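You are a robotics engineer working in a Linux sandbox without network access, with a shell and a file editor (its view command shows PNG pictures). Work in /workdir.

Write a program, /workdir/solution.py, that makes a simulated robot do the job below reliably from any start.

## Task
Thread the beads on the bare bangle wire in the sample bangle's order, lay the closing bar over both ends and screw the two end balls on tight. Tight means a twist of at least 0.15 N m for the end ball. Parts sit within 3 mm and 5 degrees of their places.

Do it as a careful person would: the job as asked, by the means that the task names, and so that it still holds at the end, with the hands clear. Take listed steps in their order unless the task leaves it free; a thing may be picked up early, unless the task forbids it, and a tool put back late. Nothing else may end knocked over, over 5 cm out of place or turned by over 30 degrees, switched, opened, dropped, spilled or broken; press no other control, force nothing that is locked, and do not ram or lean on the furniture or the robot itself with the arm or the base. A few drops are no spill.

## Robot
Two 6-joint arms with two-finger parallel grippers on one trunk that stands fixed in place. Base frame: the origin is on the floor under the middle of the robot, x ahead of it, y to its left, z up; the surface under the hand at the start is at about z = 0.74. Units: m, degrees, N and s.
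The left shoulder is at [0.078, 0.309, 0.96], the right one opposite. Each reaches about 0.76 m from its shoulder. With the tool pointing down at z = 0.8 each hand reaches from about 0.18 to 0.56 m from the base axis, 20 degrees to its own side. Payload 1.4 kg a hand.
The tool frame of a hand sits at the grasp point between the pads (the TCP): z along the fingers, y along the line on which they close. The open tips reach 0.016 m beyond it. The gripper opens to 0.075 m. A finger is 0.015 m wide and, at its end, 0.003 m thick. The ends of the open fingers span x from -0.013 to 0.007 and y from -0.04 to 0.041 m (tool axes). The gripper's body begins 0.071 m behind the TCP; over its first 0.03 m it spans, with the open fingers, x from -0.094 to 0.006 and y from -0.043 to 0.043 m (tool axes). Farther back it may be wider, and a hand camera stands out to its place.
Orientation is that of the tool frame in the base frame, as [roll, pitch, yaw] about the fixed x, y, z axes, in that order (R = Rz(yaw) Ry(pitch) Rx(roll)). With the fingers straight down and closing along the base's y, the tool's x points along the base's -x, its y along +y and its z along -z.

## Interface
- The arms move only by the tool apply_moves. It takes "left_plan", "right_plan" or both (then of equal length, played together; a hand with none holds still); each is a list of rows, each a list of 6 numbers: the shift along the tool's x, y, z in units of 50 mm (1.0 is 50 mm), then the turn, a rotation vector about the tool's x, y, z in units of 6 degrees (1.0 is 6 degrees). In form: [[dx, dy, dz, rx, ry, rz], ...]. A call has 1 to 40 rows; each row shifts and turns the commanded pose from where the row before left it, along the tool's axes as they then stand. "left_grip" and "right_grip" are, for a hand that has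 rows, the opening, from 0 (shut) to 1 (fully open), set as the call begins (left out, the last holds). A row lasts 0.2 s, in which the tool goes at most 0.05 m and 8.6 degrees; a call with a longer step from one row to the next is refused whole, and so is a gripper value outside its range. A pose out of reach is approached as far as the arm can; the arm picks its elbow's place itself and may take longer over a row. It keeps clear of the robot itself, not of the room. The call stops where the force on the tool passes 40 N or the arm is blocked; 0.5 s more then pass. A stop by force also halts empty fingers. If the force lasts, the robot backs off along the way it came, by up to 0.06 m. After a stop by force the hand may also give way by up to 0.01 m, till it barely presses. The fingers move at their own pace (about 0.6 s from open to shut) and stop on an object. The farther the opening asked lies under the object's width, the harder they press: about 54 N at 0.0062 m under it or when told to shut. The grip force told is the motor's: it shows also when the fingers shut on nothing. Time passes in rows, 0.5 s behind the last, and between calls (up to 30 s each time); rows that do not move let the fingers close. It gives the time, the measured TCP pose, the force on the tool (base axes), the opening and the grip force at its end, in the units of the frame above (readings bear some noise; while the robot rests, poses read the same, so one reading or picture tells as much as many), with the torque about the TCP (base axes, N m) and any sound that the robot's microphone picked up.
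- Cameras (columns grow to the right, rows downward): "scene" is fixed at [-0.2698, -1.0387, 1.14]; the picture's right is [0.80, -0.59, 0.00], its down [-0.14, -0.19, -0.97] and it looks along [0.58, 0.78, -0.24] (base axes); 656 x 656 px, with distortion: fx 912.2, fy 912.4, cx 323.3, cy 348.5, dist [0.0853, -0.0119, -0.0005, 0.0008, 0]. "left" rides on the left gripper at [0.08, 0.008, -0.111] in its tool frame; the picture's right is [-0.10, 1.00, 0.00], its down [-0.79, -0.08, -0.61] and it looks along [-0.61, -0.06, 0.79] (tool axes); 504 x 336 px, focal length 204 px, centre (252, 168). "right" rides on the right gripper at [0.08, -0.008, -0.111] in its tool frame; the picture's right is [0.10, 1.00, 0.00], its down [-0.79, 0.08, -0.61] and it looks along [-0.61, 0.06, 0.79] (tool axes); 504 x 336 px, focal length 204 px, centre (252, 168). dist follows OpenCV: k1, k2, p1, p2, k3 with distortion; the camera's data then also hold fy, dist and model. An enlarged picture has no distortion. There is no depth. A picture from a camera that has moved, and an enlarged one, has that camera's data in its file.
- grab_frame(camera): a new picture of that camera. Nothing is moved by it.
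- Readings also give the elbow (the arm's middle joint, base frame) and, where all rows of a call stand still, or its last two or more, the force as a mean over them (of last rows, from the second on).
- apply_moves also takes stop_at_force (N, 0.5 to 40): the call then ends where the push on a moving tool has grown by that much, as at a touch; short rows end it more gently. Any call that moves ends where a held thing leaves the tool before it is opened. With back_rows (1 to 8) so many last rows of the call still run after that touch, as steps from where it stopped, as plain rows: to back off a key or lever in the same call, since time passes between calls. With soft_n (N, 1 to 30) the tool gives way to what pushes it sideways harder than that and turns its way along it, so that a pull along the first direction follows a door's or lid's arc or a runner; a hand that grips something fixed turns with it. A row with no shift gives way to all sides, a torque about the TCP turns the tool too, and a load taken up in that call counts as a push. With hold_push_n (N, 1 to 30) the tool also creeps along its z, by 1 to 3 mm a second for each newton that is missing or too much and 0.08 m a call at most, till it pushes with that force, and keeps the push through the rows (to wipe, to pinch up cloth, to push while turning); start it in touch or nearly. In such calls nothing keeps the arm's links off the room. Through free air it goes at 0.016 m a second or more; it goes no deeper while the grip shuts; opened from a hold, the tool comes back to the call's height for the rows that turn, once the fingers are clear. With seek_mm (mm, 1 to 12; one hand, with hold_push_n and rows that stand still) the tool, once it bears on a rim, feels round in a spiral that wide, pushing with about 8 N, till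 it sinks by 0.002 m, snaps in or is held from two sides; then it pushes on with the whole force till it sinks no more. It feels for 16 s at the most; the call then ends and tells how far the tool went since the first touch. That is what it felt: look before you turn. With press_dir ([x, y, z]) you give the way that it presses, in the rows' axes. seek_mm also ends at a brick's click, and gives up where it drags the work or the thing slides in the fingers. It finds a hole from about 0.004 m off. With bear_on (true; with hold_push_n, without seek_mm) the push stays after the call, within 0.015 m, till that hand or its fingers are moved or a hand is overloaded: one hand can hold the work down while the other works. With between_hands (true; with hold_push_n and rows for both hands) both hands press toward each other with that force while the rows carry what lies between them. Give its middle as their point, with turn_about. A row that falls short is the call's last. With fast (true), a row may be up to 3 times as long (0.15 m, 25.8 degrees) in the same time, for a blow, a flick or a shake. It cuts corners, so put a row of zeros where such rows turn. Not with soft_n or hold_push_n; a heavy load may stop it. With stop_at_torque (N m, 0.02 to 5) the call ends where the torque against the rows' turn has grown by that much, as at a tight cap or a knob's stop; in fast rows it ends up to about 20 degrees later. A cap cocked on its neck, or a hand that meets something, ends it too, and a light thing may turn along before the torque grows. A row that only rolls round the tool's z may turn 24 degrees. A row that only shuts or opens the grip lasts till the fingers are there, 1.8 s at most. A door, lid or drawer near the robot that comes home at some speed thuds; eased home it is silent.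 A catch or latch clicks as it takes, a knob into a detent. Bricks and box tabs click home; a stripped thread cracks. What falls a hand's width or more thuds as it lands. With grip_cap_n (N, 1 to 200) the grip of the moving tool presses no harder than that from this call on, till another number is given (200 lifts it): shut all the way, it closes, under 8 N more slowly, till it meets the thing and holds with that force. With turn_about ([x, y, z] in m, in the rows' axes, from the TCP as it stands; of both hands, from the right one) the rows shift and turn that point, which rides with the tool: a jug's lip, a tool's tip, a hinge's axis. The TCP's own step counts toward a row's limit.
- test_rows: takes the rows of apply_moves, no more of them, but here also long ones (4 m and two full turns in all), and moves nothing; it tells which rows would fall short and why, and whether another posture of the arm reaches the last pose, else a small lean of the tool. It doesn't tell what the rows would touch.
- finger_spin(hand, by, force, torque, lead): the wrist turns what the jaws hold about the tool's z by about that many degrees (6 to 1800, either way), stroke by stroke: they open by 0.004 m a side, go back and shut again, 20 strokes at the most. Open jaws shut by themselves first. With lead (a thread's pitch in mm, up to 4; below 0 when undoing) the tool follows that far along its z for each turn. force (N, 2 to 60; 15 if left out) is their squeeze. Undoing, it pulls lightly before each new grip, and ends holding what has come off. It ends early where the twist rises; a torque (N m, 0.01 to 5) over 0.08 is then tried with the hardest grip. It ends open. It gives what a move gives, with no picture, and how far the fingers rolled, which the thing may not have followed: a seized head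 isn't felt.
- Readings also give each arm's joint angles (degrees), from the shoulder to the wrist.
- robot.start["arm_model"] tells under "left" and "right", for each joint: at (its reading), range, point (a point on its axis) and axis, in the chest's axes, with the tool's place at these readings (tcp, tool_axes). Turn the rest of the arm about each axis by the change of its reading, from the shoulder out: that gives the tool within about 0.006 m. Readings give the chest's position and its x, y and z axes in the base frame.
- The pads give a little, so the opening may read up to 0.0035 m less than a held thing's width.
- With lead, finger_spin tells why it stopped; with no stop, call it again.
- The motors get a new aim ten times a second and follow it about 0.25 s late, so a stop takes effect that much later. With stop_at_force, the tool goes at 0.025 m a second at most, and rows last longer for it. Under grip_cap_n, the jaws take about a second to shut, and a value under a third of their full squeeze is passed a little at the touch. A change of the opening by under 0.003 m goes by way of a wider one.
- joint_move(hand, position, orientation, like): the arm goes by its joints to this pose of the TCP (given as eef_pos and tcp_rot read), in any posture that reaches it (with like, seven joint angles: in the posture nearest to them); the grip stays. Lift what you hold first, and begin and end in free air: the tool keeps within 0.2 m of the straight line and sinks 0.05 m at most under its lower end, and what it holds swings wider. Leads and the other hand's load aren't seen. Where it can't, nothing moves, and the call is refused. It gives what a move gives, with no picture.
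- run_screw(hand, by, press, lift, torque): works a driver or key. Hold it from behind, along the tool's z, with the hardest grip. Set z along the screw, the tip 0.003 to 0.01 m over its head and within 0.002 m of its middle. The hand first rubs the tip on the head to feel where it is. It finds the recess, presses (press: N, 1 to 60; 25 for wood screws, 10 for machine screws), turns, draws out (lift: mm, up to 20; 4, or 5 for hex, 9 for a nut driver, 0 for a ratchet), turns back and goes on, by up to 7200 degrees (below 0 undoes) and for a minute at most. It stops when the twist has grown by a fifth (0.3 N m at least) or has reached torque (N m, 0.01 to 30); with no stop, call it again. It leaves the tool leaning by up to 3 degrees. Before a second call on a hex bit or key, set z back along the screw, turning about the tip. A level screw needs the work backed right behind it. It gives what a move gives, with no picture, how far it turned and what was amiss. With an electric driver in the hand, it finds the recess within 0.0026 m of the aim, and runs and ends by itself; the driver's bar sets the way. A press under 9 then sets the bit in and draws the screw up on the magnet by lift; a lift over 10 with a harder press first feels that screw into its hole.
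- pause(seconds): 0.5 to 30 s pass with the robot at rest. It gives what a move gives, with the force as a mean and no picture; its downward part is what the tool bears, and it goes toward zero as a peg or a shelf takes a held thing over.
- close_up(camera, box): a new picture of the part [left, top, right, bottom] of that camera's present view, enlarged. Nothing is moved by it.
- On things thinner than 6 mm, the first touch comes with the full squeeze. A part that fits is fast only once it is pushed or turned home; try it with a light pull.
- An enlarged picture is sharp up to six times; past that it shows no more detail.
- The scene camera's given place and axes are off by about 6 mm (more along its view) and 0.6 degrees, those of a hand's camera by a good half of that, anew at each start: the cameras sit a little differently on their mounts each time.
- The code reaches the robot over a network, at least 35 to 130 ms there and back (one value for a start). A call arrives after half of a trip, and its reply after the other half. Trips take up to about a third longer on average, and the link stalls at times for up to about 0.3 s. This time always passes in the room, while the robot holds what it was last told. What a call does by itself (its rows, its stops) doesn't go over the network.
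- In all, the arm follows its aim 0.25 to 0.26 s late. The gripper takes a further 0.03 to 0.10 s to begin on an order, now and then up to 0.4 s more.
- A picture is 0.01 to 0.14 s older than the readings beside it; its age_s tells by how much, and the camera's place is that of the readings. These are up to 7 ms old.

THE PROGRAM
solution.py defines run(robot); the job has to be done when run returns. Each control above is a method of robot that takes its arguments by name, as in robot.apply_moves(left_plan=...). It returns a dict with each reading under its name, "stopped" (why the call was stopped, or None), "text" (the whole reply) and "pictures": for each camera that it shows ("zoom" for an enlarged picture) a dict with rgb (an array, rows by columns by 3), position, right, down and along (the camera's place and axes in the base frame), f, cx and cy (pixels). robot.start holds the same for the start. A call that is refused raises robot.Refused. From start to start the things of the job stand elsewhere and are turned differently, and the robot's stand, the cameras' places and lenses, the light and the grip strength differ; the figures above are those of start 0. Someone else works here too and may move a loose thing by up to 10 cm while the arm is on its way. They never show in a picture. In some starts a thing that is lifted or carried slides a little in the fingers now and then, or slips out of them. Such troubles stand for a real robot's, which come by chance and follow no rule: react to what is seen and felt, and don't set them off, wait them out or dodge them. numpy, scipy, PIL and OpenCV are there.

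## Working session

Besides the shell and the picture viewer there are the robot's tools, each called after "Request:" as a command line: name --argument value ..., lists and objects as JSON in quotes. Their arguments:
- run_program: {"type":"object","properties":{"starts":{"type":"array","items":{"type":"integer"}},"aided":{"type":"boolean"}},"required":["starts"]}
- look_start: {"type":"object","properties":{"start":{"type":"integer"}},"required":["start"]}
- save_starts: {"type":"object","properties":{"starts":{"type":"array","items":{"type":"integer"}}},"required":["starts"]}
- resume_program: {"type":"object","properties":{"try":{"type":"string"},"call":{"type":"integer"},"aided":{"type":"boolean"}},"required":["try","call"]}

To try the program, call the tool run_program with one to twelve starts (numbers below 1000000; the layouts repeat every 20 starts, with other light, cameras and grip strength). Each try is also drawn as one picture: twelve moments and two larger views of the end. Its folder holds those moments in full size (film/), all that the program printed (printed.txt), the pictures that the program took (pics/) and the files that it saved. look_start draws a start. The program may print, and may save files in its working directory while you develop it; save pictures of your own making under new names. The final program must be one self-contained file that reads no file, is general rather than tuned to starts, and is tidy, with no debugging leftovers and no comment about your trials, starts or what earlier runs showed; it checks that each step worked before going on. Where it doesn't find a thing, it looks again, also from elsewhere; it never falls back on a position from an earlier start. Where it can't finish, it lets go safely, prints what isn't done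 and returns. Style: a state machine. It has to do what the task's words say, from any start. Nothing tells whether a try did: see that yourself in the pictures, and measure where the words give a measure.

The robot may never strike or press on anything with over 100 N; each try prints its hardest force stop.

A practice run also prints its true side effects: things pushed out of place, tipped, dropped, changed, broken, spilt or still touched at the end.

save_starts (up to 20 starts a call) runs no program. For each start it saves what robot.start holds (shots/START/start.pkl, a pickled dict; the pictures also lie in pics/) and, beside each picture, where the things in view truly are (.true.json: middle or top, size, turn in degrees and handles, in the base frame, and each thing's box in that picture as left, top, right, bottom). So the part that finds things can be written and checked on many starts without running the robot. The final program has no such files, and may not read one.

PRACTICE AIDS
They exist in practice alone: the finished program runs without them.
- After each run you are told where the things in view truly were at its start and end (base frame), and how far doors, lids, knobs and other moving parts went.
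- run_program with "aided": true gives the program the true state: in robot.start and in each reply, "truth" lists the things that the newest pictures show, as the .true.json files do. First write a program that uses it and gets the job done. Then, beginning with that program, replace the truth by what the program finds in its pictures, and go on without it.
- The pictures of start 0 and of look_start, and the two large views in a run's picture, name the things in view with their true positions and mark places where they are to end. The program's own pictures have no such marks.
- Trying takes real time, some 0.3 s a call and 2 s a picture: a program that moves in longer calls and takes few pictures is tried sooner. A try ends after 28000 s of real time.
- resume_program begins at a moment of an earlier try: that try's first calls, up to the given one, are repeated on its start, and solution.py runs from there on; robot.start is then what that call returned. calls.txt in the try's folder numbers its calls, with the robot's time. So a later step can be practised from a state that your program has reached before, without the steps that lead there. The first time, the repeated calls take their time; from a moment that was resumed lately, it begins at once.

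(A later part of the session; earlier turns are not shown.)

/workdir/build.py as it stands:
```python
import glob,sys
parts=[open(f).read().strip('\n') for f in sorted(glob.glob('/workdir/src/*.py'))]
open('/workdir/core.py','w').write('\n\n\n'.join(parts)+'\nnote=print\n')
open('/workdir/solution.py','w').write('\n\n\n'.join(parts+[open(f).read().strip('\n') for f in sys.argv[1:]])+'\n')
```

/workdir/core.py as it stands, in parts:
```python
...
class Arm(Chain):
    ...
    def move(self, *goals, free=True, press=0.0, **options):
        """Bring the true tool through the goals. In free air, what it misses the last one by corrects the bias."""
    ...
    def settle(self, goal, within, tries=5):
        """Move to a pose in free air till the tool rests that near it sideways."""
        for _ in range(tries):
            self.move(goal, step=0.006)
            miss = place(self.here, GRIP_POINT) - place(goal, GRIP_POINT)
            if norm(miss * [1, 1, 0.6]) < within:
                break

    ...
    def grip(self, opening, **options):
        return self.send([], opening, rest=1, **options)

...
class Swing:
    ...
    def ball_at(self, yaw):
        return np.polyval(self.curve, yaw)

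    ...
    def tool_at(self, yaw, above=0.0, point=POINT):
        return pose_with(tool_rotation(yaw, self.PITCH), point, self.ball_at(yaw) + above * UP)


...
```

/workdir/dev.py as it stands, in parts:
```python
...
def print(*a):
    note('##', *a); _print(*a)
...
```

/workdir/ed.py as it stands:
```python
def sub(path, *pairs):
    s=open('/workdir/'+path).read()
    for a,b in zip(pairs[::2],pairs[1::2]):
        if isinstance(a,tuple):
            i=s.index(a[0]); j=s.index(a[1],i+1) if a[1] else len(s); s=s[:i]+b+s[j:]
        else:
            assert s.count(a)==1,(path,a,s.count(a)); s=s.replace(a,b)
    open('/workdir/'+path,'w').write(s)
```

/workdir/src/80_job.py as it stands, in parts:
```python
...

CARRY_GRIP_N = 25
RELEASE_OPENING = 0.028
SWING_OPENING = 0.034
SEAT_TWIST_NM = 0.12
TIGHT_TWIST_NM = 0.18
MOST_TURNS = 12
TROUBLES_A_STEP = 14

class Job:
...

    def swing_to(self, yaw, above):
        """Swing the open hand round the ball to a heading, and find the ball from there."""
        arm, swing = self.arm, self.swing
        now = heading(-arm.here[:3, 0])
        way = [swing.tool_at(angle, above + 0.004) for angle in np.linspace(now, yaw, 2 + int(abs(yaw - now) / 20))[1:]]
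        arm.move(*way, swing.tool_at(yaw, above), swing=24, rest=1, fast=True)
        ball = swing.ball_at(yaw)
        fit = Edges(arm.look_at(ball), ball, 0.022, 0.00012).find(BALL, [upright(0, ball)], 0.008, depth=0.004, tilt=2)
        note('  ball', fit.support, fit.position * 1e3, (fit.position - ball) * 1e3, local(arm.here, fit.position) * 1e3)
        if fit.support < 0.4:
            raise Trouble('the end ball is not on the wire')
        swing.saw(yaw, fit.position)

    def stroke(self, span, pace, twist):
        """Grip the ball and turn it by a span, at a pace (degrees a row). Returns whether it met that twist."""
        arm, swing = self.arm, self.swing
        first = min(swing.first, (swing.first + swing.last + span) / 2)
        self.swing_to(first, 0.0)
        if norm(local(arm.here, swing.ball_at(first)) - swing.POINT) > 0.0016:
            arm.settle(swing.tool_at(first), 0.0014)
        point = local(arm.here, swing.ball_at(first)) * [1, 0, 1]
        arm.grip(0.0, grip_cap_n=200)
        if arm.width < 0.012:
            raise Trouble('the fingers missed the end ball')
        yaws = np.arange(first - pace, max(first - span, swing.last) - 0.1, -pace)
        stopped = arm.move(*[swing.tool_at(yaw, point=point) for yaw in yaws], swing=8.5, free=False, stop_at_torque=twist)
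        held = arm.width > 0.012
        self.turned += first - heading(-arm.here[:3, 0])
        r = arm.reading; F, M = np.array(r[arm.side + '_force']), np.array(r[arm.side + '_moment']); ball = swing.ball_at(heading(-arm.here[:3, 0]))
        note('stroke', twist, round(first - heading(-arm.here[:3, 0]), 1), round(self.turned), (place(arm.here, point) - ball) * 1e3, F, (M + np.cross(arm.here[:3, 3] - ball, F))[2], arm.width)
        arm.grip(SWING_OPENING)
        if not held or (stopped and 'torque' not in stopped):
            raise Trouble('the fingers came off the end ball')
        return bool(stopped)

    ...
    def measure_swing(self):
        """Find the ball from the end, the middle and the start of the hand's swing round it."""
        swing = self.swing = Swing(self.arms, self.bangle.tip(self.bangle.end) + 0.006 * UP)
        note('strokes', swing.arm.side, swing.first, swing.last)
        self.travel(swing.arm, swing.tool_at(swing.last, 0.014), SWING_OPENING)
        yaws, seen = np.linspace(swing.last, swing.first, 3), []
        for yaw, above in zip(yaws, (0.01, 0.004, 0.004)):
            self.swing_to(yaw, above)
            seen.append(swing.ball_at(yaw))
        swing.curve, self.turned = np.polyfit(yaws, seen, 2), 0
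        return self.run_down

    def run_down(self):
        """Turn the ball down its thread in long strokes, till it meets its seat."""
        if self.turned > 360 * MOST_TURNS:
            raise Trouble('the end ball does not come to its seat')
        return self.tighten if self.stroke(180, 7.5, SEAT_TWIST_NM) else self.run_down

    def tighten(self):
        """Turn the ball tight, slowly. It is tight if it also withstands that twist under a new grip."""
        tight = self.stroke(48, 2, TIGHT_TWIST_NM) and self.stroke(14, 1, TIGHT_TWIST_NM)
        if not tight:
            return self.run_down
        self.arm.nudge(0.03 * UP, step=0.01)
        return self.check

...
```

Request:
resume_program --try "022_start7" --call 110

```text
start 7: the program ran to its end; ended at 387 s after 137 calls; force stops 0; side effects: none; picture: runs/023_start7/film.png
truly, at the start (base frame, m): teal bead middle [0.308, -0.237, 0.746], turned -103.0 degrees; white bead middle [0.576, -0.255, 0.753], turned -122.0 degrees; pink bead middle [0.415, -0.024, 0.746], turned 133.0 degrees; yellow bead middle [0.69, -0.328, 0.746], turned 57.0 degrees; white bead middle [0.682, 0.015, 0.746], turned 50.0 degrees; purple bead middle [0.352, 0.317, 0.746], turned 39.0 degrees; teal bead middle [0.368, -0.297, 0.746], turned -44.0 degrees; white bead middle [0.714, 0.062, 0.746], turned 110.0 degrees; pink bead middle [0.346, 0.002, 0.746], turned 38.0 degrees; yellow bead middle [0.408, 0.223, 0.746], turned 150.0 degrees; white bead middle [0.496, -0.344, 0.753], turned -109.0 degrees; purple bead middle [0.581, 0.09, 0.753], turned 112.0 degrees; closing bar middle [0.417, 0.389, 0.758], turned -104.0 degrees; end ball middle [0.506, 0.019, 0.748], turned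 8.0 degrees; end ball middle [0.592, -0.11, 0.747], turned 78.0 degrees; red bead middle [0.451, -0.171, 0.753], turned -90.0 degrees
truly, at the end (base frame, m): teal bead middle [0.308, -0.237, 0.746], turned -103.0 degrees; white bead middle [0.576, -0.255, 0.753], turned -122.0 degrees; pink bead middle [0.415, -0.024, 0.746], turned 133.0 degrees; yellow bead middle [0.69, -0.328, 0.746], turned 57.0 degrees; white bead middle [0.682, 0.015, 0.746], turned 50.0 degrees; purple bead middle [0.352, 0.317, 0.746], turned 39.0 degrees; teal bead middle [0.368, -0.297, 0.746], turned -44.0 degrees; white bead middle [0.714, 0.062, 0.746], turned 110.0 degrees; pink bead middle [0.346, 0.002, 0.746], turned 38.0 degrees; yellow bead middle [0.408, 0.223, 0.746], turned 150.0 degrees; white bead middle [0.496, -0.344, 0.753], turned -109.0 degrees; purple bead middle [0.581, 0.09, 0.753], turned 112.0 degrees; closing bar middle [0.417, 0.389, 0.758], turned -104.0 degrees; end ball middle [0.495, -0.011, 0.87], turned 150.0 degrees; end ball middle [0.592, -0.11, 0.747], turned 78.0 degrees; bare bangle wire middle [0.496, -0.047, 0.821], turned -88.0 degrees
```

```bash
cd /workdir; cut -c1-180 runs/023_start7/trace.txt | head -90
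```

```text
[-1] >> measure_swing call 110 snap 0 t=160 real=103 13
[-1] strokes right 105.551 -30.449
[0]   ball 0.91 [495.40 -10.85 873.96] [ 2.79  2.22  0.79] [  7.92   1.56  20.01]
[1]   ball 0.94 [493.74 -13.77 873.61] [-1.66 -2.93 -0.35] [11.55 -1.45 14.48]
[2]   ball 0.9 [498.96 -14.38 873.77] [ 5.22 -0.61  0.16] [ 2.23 -8.59  7.93]
[2] >> run_down call 118 snap 1 t=168 real=111 13
[3]   ball 0.96 [499.40 -14.08 873.46] [ 0.45  0.31 -0.30] [  5.78   3.29  14.40]
[3] stroke 0.12 135.4 135 [-2.26  1.59 -0.99] [-0.70 -0.90 -1.50] 0.119 0.015
[3] >> run_down call 124 snap 2 t=179 real=131 13
[4]   ball 0.91 [498.72 -14.37 872.84] [-0.68 -0.30 -0.63] [ 1.08 -1.81 11.09]
[4] stroke 0.12 135.1 271 [-3.20  2.32 -1.19] [-10.10  -9.70  -0.40] 0.248 0.015
[4] >> run_down call 134 snap 3 t=195 real=154 13
[5]   ball 0.91 [498.43 -14.36 872.02] [-0.29  0.01 -0.81] [ 0.83 -1.85  8.20]
[5] stroke 0.12 135.2 406 [-2.76  2.90 -1.62] [ -9.90 -10.80   0.00] 0.224 0.015
[5] >> run_down call 141 snap 4 t=207 real=185 13
[6]   ball 0.83 [498.43 -13.65 872.34] [ 0.01  0.71  0.32] [-2.11 -1.50  5.96]
[6] stroke 0.12 134.6 540 [-1.85  1.71 -0.86] [-8.40 -9.50 -0.50] 0.203 0.015
[6] >> run_down call 148 snap 5 t=220 real=220 13
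[7]   ball 0.85 [498.47 -13.71 872.08] [ 0.04 -0.06 -0.26] [ 0.45 -1.59  9.81]
[7] stroke 0.12 134.9 675 [-3.29  1.78 -0.42] [-6.50 -6.10 -0.60] 0.15 0.015
[7] >> run_down call 155 snap 6 t=233 real=253 13
[8]   ball 0.92 [497.35 -12.57 871.40] [-1.12  1.14 -0.69] [ 1.25 -0.05 11.69]
[8] stroke 0.12 135.0 810 [-0.93  1.66 -0.49] [ 6.90  5.50  1.50] 0.048 0.015
[8] >> run_down call 160 snap 7 t=243 real=280 13
[9]   ball 0.89 [497.95 -13.52 871.56] [ 0.61 -0.95  0.16] [-0.63 -4.51  6.72]
[9] stroke 0.12 134.7 945 [-3.70  2.98 -0.44] [-8.40 -8.70 -0.10] 0.195 0.015
[9] >> run_down call 167 snap 8 t=255 real=309 13
[10]   ball 0.86 [497.68 -13.18 870.89] [-0.28  0.34 -0.67] [ 3.41 -0.38 10.81]
[10] stroke 0.12 134.9 1080 [-0.18  0.06  0.55] [-11.80 -11.20  -0.50] 0.004 0.015
[10] >> run_down call 172 snap 9 t=266 real=338 13
[11]   ball 0.87 [497.77 -12.82 870.35] [ 0.10  0.36 -0.54] [  4.27   3.53  12.73]
[11] stroke 0.12 135.1 1215 [-2.17  1.84  0.90] [-9.20 -9.50  0.30] 0.16 0.015
[11] >> run_down call 182 snap 10 t=281 real=372 13
[12]   ball 0.79 [497.31 -12.29 870.56] [-0.47  0.53  0.21] [-0.94 -1.36  6.71]
[12] stroke 0.12 135.0 1350 [-0.95  1.05 -0.51] [-7.50 -8.50 -0.10] 0.204 0.015
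[12] >> run_down call 189 snap 11 t=294 real=405 13
[13]   ball 0.82 [498.20 -13.05 870.34] [ 0.90 -0.77 -0.22] [ 1.74 -0.05  8.55]
[13] stroke 0.12 134.4 1484 [-1.65  1.66 -0.10] [ -8.70 -10.30   0.10] 0.251 0.015
[13] >> run_down call 195 snap 12 t=306 real=435 13
[14]   ball 0.86 [497.78 -12.66 870.05] [-0.43  0.39 -0.29] [ 1.63 -1.38  8.97]
[14] stroke 0.12 134.8 1619 [-2.73  3.02 -0.76] [-10.30 -11.80  -0.20] 0.247 0.015
[14] >> run_down call 204 snap 13 t=320 real=471 13
[15]   ball 0.81 [498.12 -12.90 870.92] [ 0.34 -0.23  0.86] [-2.81 -5.37  3.46]
[15] stroke 0.12 134.8 1754 [-1.85  2.46 -0.56] [-10.00 -10.20  -0.10] 0.241 0.015
[15] >> run_down call 212 snap 14 t=334 real=508 13
[16]   ball 0.96 [497.59 -12.44 869.30] [-0.53  0.46 -1.61] [ 2.75 -0.18 11.74]
[16] stroke 0.12 134.8 1889 [-1.08  1.85  0.46] [-11.60 -11.00   0.50] 0.251 0.015
[16] >> run_down call 217 snap 15 t=346 real=539 13
[17]   ball 0.9 [497.76 -12.51 869.47] [ 0.17 -0.07  0.17] [-0.06 -2.69  7.92]
[17] stroke 0.12 135.2 2024 [-2.85  1.99 -2.33] [-7.70 -8.10 -1.20] 0.125 0.015
[17] >> run_down call 224 snap 16 t=359 real=573 13
[18]   ball 0.92 [496.96 -11.97 869.32] [-0.80  0.55 -0.15] [-1.48 -3.18  7.74]
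[18] !! stroke stopped in row 12 (right hand): the torque grew by the amount asked; the commanded pose is now the measured one
[18] stroke 0.12 75.8 2100 [ 0.07  1.33 -0.39] [ 1.90  0.90  1.10] -0.191 0.015
[18] >> tighten call 231 snap 17 t=371 real=601 13
[19]   ball 0.97 [493.57 -12.33 869.44] [ 0.77 -0.50  0.28] [ 4.69  0.92  9.37]
[19] !! stroke stopped in row 3 (right hand): the torque grew by the amount asked; the commanded pose is now the measured one
[19] stroke 0.18 0.9 2101 [-1.43  0.94  0.76] [-0.60 -0.60 -0.80] 0.04 0.015
[20]   ball 0.99 [492.01 -10.40 869.69] [-0.73  1.62  0.26] [  1.92   2.86  11.71]
[20] !! stroke stopped in row 4 (right hand): the torque grew by the amount asked; the commanded pose is now the measured one
[20] stroke 0.18 1.1 2102 [ 0.77  1.16 -0.19] [-0.50 -0.80  0.40] 0.081 0.015
[20] >> check call 245 snap 18 t=384 real=627 13
[21] wire 0.646 [492.19 -44.91 862.91] 10.066
[21] check end ball 0.926 [ 4.90  1.51  5.34] ball
[21] >> advance call 247 snap 19 t=387 real=632 13
```

```bash
cd /workdir && python3 - <<'EOF'
from ed import sub
sub('src/80_job.py',
"SEAT_TWIST_NM = 0.12\nTIGHT_TWIST_NM = 0.18\n","SEAT_TWIST_NM = 0.1\nTIGHTENING_TWIST_NM = 0.2\nPROOF_TWIST_NM = 0.17\n",
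"CARRY_GRIP_N = 25\n","CARRY_GRIP_N = 25\nTURNING_GRIP_N = 30\nFULL_GRIP_N = 200\n",
("        way = [swing.tool_at(angle","        ball = swing.ball_at(yaw)"),'''        eased = (1 - np.cos(np.linspace(0, np.pi, 3 + int(abs(yaw - now) / 14))[1:])) / 2
        arm.move(*[swing.tool_at(now + t * (yaw - now), above) for t in eased], swing=24, rest=1, fast=True)
''',
"def swing_to(self, yaw, above):","def swing_to(self, yaw, above=0.004):",
"def stroke(self, span, pace, twist):","def stroke(self, span, pace, squeeze, twist):",
("        self.swing_to(first, 0.0)","        point = local"),'''        self.swing_to(first)
        arm.settle(swing.tool_at(first), 0.0015)
''',
"arm.grip(0.0, grip_cap_n=200)","arm.grip(0.0, grip_cap_n=squeeze)",
"self.stroke(180, 7.5, SEAT_TWIST_NM)","self.stroke(180, 8, TURNING_GRIP_N, SEAT_TWIST_NM)",
("        \"\"\"Turn the ball tight, slowly.","            return self.run_down"),'''        """Turn the ball tight, slowly. It is tight if it then withstands the proof twist under a new grip."""
        self.stroke(15, 1.5, FULL_GRIP_N, TIGHTENING_TWIST_NM)
        if not self.stroke(12, 1.5, FULL_GRIP_N, PROOF_TWIST_NM):
''')
EOF
cat > summ.py <<'EOF'
import sys,glob,re
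for f in sorted(glob.glob(f'/workdir/runs/{sys.argv[1]}*/trace.txt')):
    L=open(f).read().split('\n'); last=[l for l in L if '>>' in l][-1]
    print('==',f.split('/')[-2],last)
    cnt=''
    for l in L:
        if '>>' in l: cnt=l.split()[-1]; sn=l.split()[6]
        if '##' in l or ('!!' in l and 'torque grew' not in l): print('  ',f'n={cnt} snap={sn}',l[:150])
EOF
python3 build.py dev.py
```

```text
(no output)
```

Request:
run_program --starts '[100,103,111,114]'

```text
start 100: the program ran to its end; ended at 659 s after 451 calls; force stops 18, the hardest at 47 N; side effects: none; picture: runs/024_start100/film.png
truly, at the start (base frame, m): teal bead middle [0.436, -0.423, 0.746], turned 170.0 degrees; white bead middle [0.319, -0.256, 0.746], turned -151.0 degrees; pink bead middle [0.463, 0.197, 0.753], turned -137.0 degrees; yellow bead middle [0.604, -0.072, 0.746], turned -130.0 degrees; white bead middle [0.708, -0.31, 0.746], turned 76.0 degrees; purple bead middle [0.375, 0.134, 0.746], turned 119.0 degrees; teal bead middle [0.554, -0.345, 0.753], turned 118.0 degrees; white bead middle [0.403, -0.029, 0.746], turned 104.0 degrees; pink bead middle [0.337, 0.032, 0.746], turned -112.0 degrees; yellow bead middle [0.42, 0.022, 0.746], turned 65.0 degrees; white bead middle [0.619, -0.274, 0.746], turned -125.0 degrees; purple bead middle [0.485, 0.316, 0.746], turned 163.0 degrees; closing bar middle [0.607, 0.388, 0.758], turned -56.0 degrees; end ball middle [0.397, -0.084, 0.747], turned -155.0 degrees; end ball middle [0.35, -0.089, 0.747], turned -29.0 degrees; red bead middle [0.451, -0.171, 0.753], turned -90.0 degrees
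truly, at the end (base frame, m): teal bead middle [0.498, -0.07, 0.789], turned 171.0 degrees; white bead middle [0.319, -0.256, 0.746], turned -151.0 degrees; pink bead middle [0.498, -0.015, 0.811], turned -103.0 degrees; yellow bead middle [0.498, -0.086, 0.824], turned -162.0 degrees; white bead middle [0.498, -0.079, 0.799], turned 47.0 degrees; purple bead middle [0.375, 0.134, 0.746], turned 119.0 degrees; teal bead middle [0.498, -0.029, 0.789], turned 157.0 degrees; white bead middle [0.498, -0.02, 0.799], turned 82.0 degrees; pink bead middle [0.498, -0.084, 0.811], turned -84.0 degrees; yellow bead middle [0.498, -0.013, 0.824], turned 121.0 degrees; white bead middle [0.619, -0.274, 0.746], turned -125.0 degrees; purple bead middle [0.485, 0.316, 0.746], turned 163.0 degrees; closing bar middle [0.607, 0.388, 0.758], turned -56.0 degrees; end ball middle [0.397, -0.084, 0.747], turned -155.0 degrees; end ball middle [0.35, -0.089, 0.747], turned -29.0 degrees; bead dish middle [0.478, 0.516, 0.76], turned -90.0 degrees
thread: the teal bead does not go on the wire
pick: the fingers missed the white bead
pick: the fingers missed the white bead
pick: the fingers missed the white bead
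inspect: the white bead is not where it was
inspect: the white bead is not where it was
pick: the fingers missed the white bead
inspect: stopped in row 5 (right hand): the force on the tool passed its limit at 43 N (the readings are from after the stop) (hand on the robot's body); the commanded pose is now the measured one
inspect: stopped in row 6 (right hand): the force on the tool passed its limit at 42 N (the readings are from after the stop) (hand on the robot's body); the commanded pose is now the measured one
inspect: stopped in row 6 (right hand): the force on the tool passed its limit at 42 N (the readings are from after the stop) (hand on the robot's body); the commanded pose is now the measured one
inspect: stopped in row 6 (right hand): the force on the tool passed its limit at 47 N (the readings are from after the stop) (hand on the robot's body); the commanded pose is now the measured one
inspect: stopped in row 6 (right hand): the force on the tool passed its limit at 44 N (the readings are from after the stop) (hand on the robot's body); the commanded pose is now the measured one
inspect: stopped in row 6 (right hand): the force on the tool passed its limit at 43 N (the readings are from after the stop) (hand on the robot's body); the commanded pose is now the measured one
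inspect: stopped in row 5 (right hand): the force on the tool passed its limit at 40 N (the readings are from after the stop) (hand on the robot's body); the commanded pose is now the measured one
inspect: stopped in row 9 (right hand): the force on the tool passed its limit at 40 N (the readings are from after the stop) (hand on the robot's body); the commanded pose is now the measured one
inspect: the white bead is not where it was
Not done: white bead, white bead, purple bead, purple bead, closing bar, end ball, end ball

start 103: the program ran to its end; ended at 1536 s after 972 calls; force stops 0; side effects: none; picture: runs/024_start103/film.png
truly, at the start (base frame, m): teal bead middle [0.566, -0.222, 0.753], turned -134.0 degrees; white bead middle [0.55, -0.026, 0.748], turned -3.0 degrees; pink bead middle [0.624, 0.532, 0.746], turned -139.0 degrees; yellow bead middle [0.656, 0.073, 0.746], turned 148.0 degrees; white bead middle [0.368, -0.022, 0.746], turned -83.0 degrees; purple bead middle [0.365, -0.064, 0.746], turned -26.0 degrees; teal bead middle [0.323, -0.113, 0.746], turned -31.0 degrees; white bead middle [0.514, 0.133, 0.753], turned -151.0 degrees; pink bead middle [0.383, 0.022, 0.746], turned 89.0 degrees; yellow bead middle [0.385, 0.307, 0.746], turned 96.0 degrees; white bead middle [0.445, -0.123, 0.753], turned 28.0 degrees; purple bead middle [0.613, 0.301, 0.753], turned -157.0 degrees; closing bar middle [0.488, 0.434, 0.758], turned -85.0 degrees; end ball middle [0.284, 0.125, 0.747], turned -132.0 degrees; end ball middle [0.56, -0.117, 0.754], turned -136.0 degrees; bare bangle wire middle [0.498, 0.05, 0.821], turned -90.0 degrees
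truly, at the end (base frame, m): teal bead middle [0.497, 0.03, 0.789], turned -172.0 degrees; white bead middle [0.496, 0.013, 0.836], turned -128.0 degrees; pink bead middle [0.498, 0.085, 0.811], turned -141.0 degrees; yellow bead middle [0.496, 0.014, 0.824], turned 151.0 degrees; white bead middle [0.498, 0.086, 0.836], turned -18.0 degrees; purple bead middle [0.496, 0.014, 0.848], turned -83.0 degrees; teal bead middle [0.498, 0.07, 0.789], turned 32.0 degrees; white bead middle [0.498, 0.079, 0.799], turned -105.0 degrees; pink bead middle [0.496, 0.014, 0.811], turned 27.0 degrees; yellow bead middle [0.498, 0.086, 0.824], turned 122.0 degrees; white bead middle [0.496, 0.02, 0.799], turned -18.0 degrees; purple bead middle [0.499, 0.086, 0.848], turned -149.0 degrees; closing bar middle [0.498, 0.05, 0.857], turned 88.0 degrees; end ball middle [0.498, 0.086, 0.87], turned -134.0 degrees; end ball middle [0.496, 0.014, 0.87], turned -116.0 degrees; small parts board middle [0.488, 0.434, 0.748], turned -85.0 degrees
pick: the white bead is not where it was
inspect: the white bead is not where it was
thread: the pink bead does not go on the wire
thread: the white bead does not go on the wire
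line_up: the wire is not where it was
line_up: the wire is not where it was
line_up: the wire is not where it was
line_up: the wire is not where it was
line_up: the wire is not where it was
line_up: the wire is not where it was
Done: the beads match the sample, the bar is on and both end balls are tight

start 111: the program ran to its end; ended at 747 s after 631 calls; force stops 8, the hardest at 56 N; side effects: wb vice was pushed out of place; picture: runs/024_start111/film.png
truly, at the start (base frame, m): teal bead middle [0.66, 0.061, 0.746], turned 101.0 degrees; white bead middle [0.58, -0.337, 0.746], turned -9.0 degrees; pink bead middle [0.282, 0.326, 0.746], turned 151.0 degrees; yellow bead middle [0.434, -0.237, 0.753], turned -101.0 degrees; white bead middle [0.349, -0.018, 0.746], turned -166.0 degrees; purple bead middle [0.38, 0.297, 0.746], turned 44.0 degrees; teal bead middle [0.582, 0.086, 0.746], turned 39.0 degrees; white bead middle [0.541, 0.19, 0.753], turned -87.0 degrees; pink bead middle [0.647, 0.458, 0.746], turned -77.0 degrees; yellow bead middle [0.433, 0.212, 0.748], turned -98.0 degrees; white bead middle [0.363, -0.16, 0.746], turned -166.0 degrees; purple bead middle [0.386, 0.044, 0.746], turned 62.0 degrees; closing bar middle [0.536, 0.476, 0.758], turned -84.0 degrees; end ball middle [0.591, 0.229, 0.754], turned 131.0 degrees; end ball middle [0.613, -0.033, 0.747], turned -138.0 degrees; red bead middle [0.448, -0.069, 0.753], turned -84.0 degrees
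truly, at the end (base frame, m): teal bead middle [0.525, 0.012, 0.789], turned 172.0 degrees; white bead middle [0.531, 0.004, 0.799], turned 3.0 degrees; pink bead middle [0.282, 0.326, 0.746], turned 151.0 degrees; yellow bead middle [0.444, -0.238, 0.753], turned -104.0 degrees; white bead middle [0.349, -0.018, 0.746], turned -166.0 degrees; purple bead middle [0.38, 0.297, 0.746], turned 44.0 degrees; teal bead middle [0.503, 0.046, 0.789], turned 115.0 degrees; white bead middle [0.498, 0.053, 0.799], turned -9.0 degrees; pink bead middle [0.495, 0.058, 0.811], turned -46.0 degrees; yellow bead middle [0.433, 0.212, 0.748], turned -98.0 degrees; white bead middle [0.363, -0.16, 0.746], turned -166.0 degrees; purple bead middle [0.386, 0.044, 0.746], turned 62.0 degrees; closing bar middle [0.536, 0.476, 0.758], turned -84.0 degrees; end ball middle [0.591, 0.229, 0.754], turned 131.0 degrees; end ball middle [0.613, -0.033, 0.747], turned -138.0 degrees; bead dish middle [0.518, -0.528, 0.76], turned -90.0 degrees
line_up: the ends of the wire are not seen clearly
pick: the pink bead is not where it was
inspect: the pink bead is not where it was
pick: the fingers missed the pink bead
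inspect: the pink bead is not where it was
choose: no pink bead is in sight
  return _methods._mean(a, axis=axis, dtype=dtype,
  ret = ret.dtype.type(ret / rcount)
survey: the stand is not in sight
survey: the stand is not in sight
choose: no pink bead is in sight
find_wire: the wire is not in sight
find_wire: the wire is not in sight
find_wire: stopped in row 3 (left hand): the force on the tool passed its limit at 40 N (the readings are from after the stop); the commanded pose is now the measured one
find_wire: stopped in row 5 (left hand): the force on the tool passed its limit at 40 N (the readings are from after the stop); the commanded pose is now the measured one
survey: stopped in row 5 (left hand): the arm was blocked (forearm on something outside); the commanded pose is now the measured one
survey: stopped in row 3 (left hand): the arm was blocked; the commanded pose is now the measured one
survey: stopped in row 3 (left hand): the arm was blocked (forearm on something outside); the commanded pose is now the measured one
survey: stopped in row 3 (left hand): the arm was blocked (forearm on something outside); the commanded pose is now the measured one
survey: stopped in row 2 (left hand): the arm was blocked; the commanded pose is now the measured one
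The hand is not clear: stopped in row 3 (left hand): the arm was blocked (forearm on something outside); the commanded pose is now the measured one
Not done: pink bead, yellow bead, yellow bead, white bead, white bead, purple bead, purple bead, closing bar, end ball, end ball

start 114: the program ran to its end; ended at 621 s after 434 calls; force stops 0; side effects: none; picture: runs/024_start114/film.png
truly, at the start (base frame, m): teal bead middle [0.359, -0.016, 0.746], turned 60.0 degrees; white bead middle [0.37, 0.042, 0.746], turned 9.0 degrees; pink bead middle [0.539, 0.274, 0.753], turned -146.0 degrees; yellow bead middle [0.395, 0.091, 0.746], turned -99.0 degrees; white bead middle [0.323, -0.279, 0.746], turned 134.0 degrees; purple bead middle [0.489, 0.31, 0.753], turned -2.0 degrees; teal bead middle [0.521, -0.343, 0.746], turned 155.0 degrees; white bead middle [0.23, 0.183, 0.746], turned -65.0 degrees; pink bead middle [0.615, 0.122, 0.746], turned 10.0 degrees; yellow bead middle [0.417, 0.208, 0.753], turned 61.0 degrees; white bead middle [0.636, -0.02, 0.746], turned 145.0 degrees; purple bead middle [0.484, 0.416, 0.746], turned 33.0 degrees; closing bar middle [0.669, 0.438, 0.758], turned -112.0 degrees; end ball middle [0.763, 0.118, 0.747], turned -90.0 degrees; end ball middle [0.569, -0.169, 0.754], turned -23.0 degrees; blue bead middle [0.495, 0.275, 0.753], turned -87.0 degrees
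truly, at the end (base frame, m): teal bead middle [0.498, 0.069, 0.789], turned 136.0 degrees; white bead middle [0.345, -0.002, 0.746], turned 2.0 degrees; pink bead middle [0.539, 0.274, 0.753], turned -146.0 degrees; yellow bead middle [0.395, 0.091, 0.746], turned -99.0 degrees; white bead middle [0.268, -0.304, 0.746], turned 134.0 degrees; purple bead middle [0.489, 0.31, 0.753], turned -2.0 degrees; teal bead middle [0.498, 0.03, 0.789], turned 158.0 degrees; white bead middle [0.498, 0.08, 0.799], turned -123.0 degrees; pink bead middle [0.615, 0.122, 0.746], turned 10.0 degrees; yellow bead middle [0.417, 0.208, 0.753], turned 61.0 degrees; white bead middle [0.636, -0.02, 0.746], turned 145.0 degrees; purple bead middle [0.484, 0.416, 0.746], turned 33.0 degrees; closing bar middle [0.669, 0.438, 0.758], turned -112.0 degrees; end ball middle [0.763, 0.118, 0.747], turned -90.0 degrees; end ball middle [0.569, -0.169, 0.754], turned -23.0 degrees; bead dish middle [0.518, -0.528, 0.76], turned -90.0 degrees
pick: the white bead is not where it was
inspect: the white bead is not where it was
pick: the fingers missed the white bead
inspect: the white bead is not where it was
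inspect: the white bead is not where it was
inspect: the white bead is not where it was
inspect: the white bead is not where it was
line_up: the ends of the wire are not seen clearly
inspect: the white bead is not where it was
choose: no white bead is in sight
survey: the stand is not in sight
find_wire: the wire is not in sight
pick: the fingers missed the white bead
pick: the white bead is not where it was
inspect: the white bead is not where it was
Not done: white bead, pink bead, pink bead, yellow bead, yellow bead, white bead, white bead, purple bead, purple bead, closing bar, end ball, end ball
```

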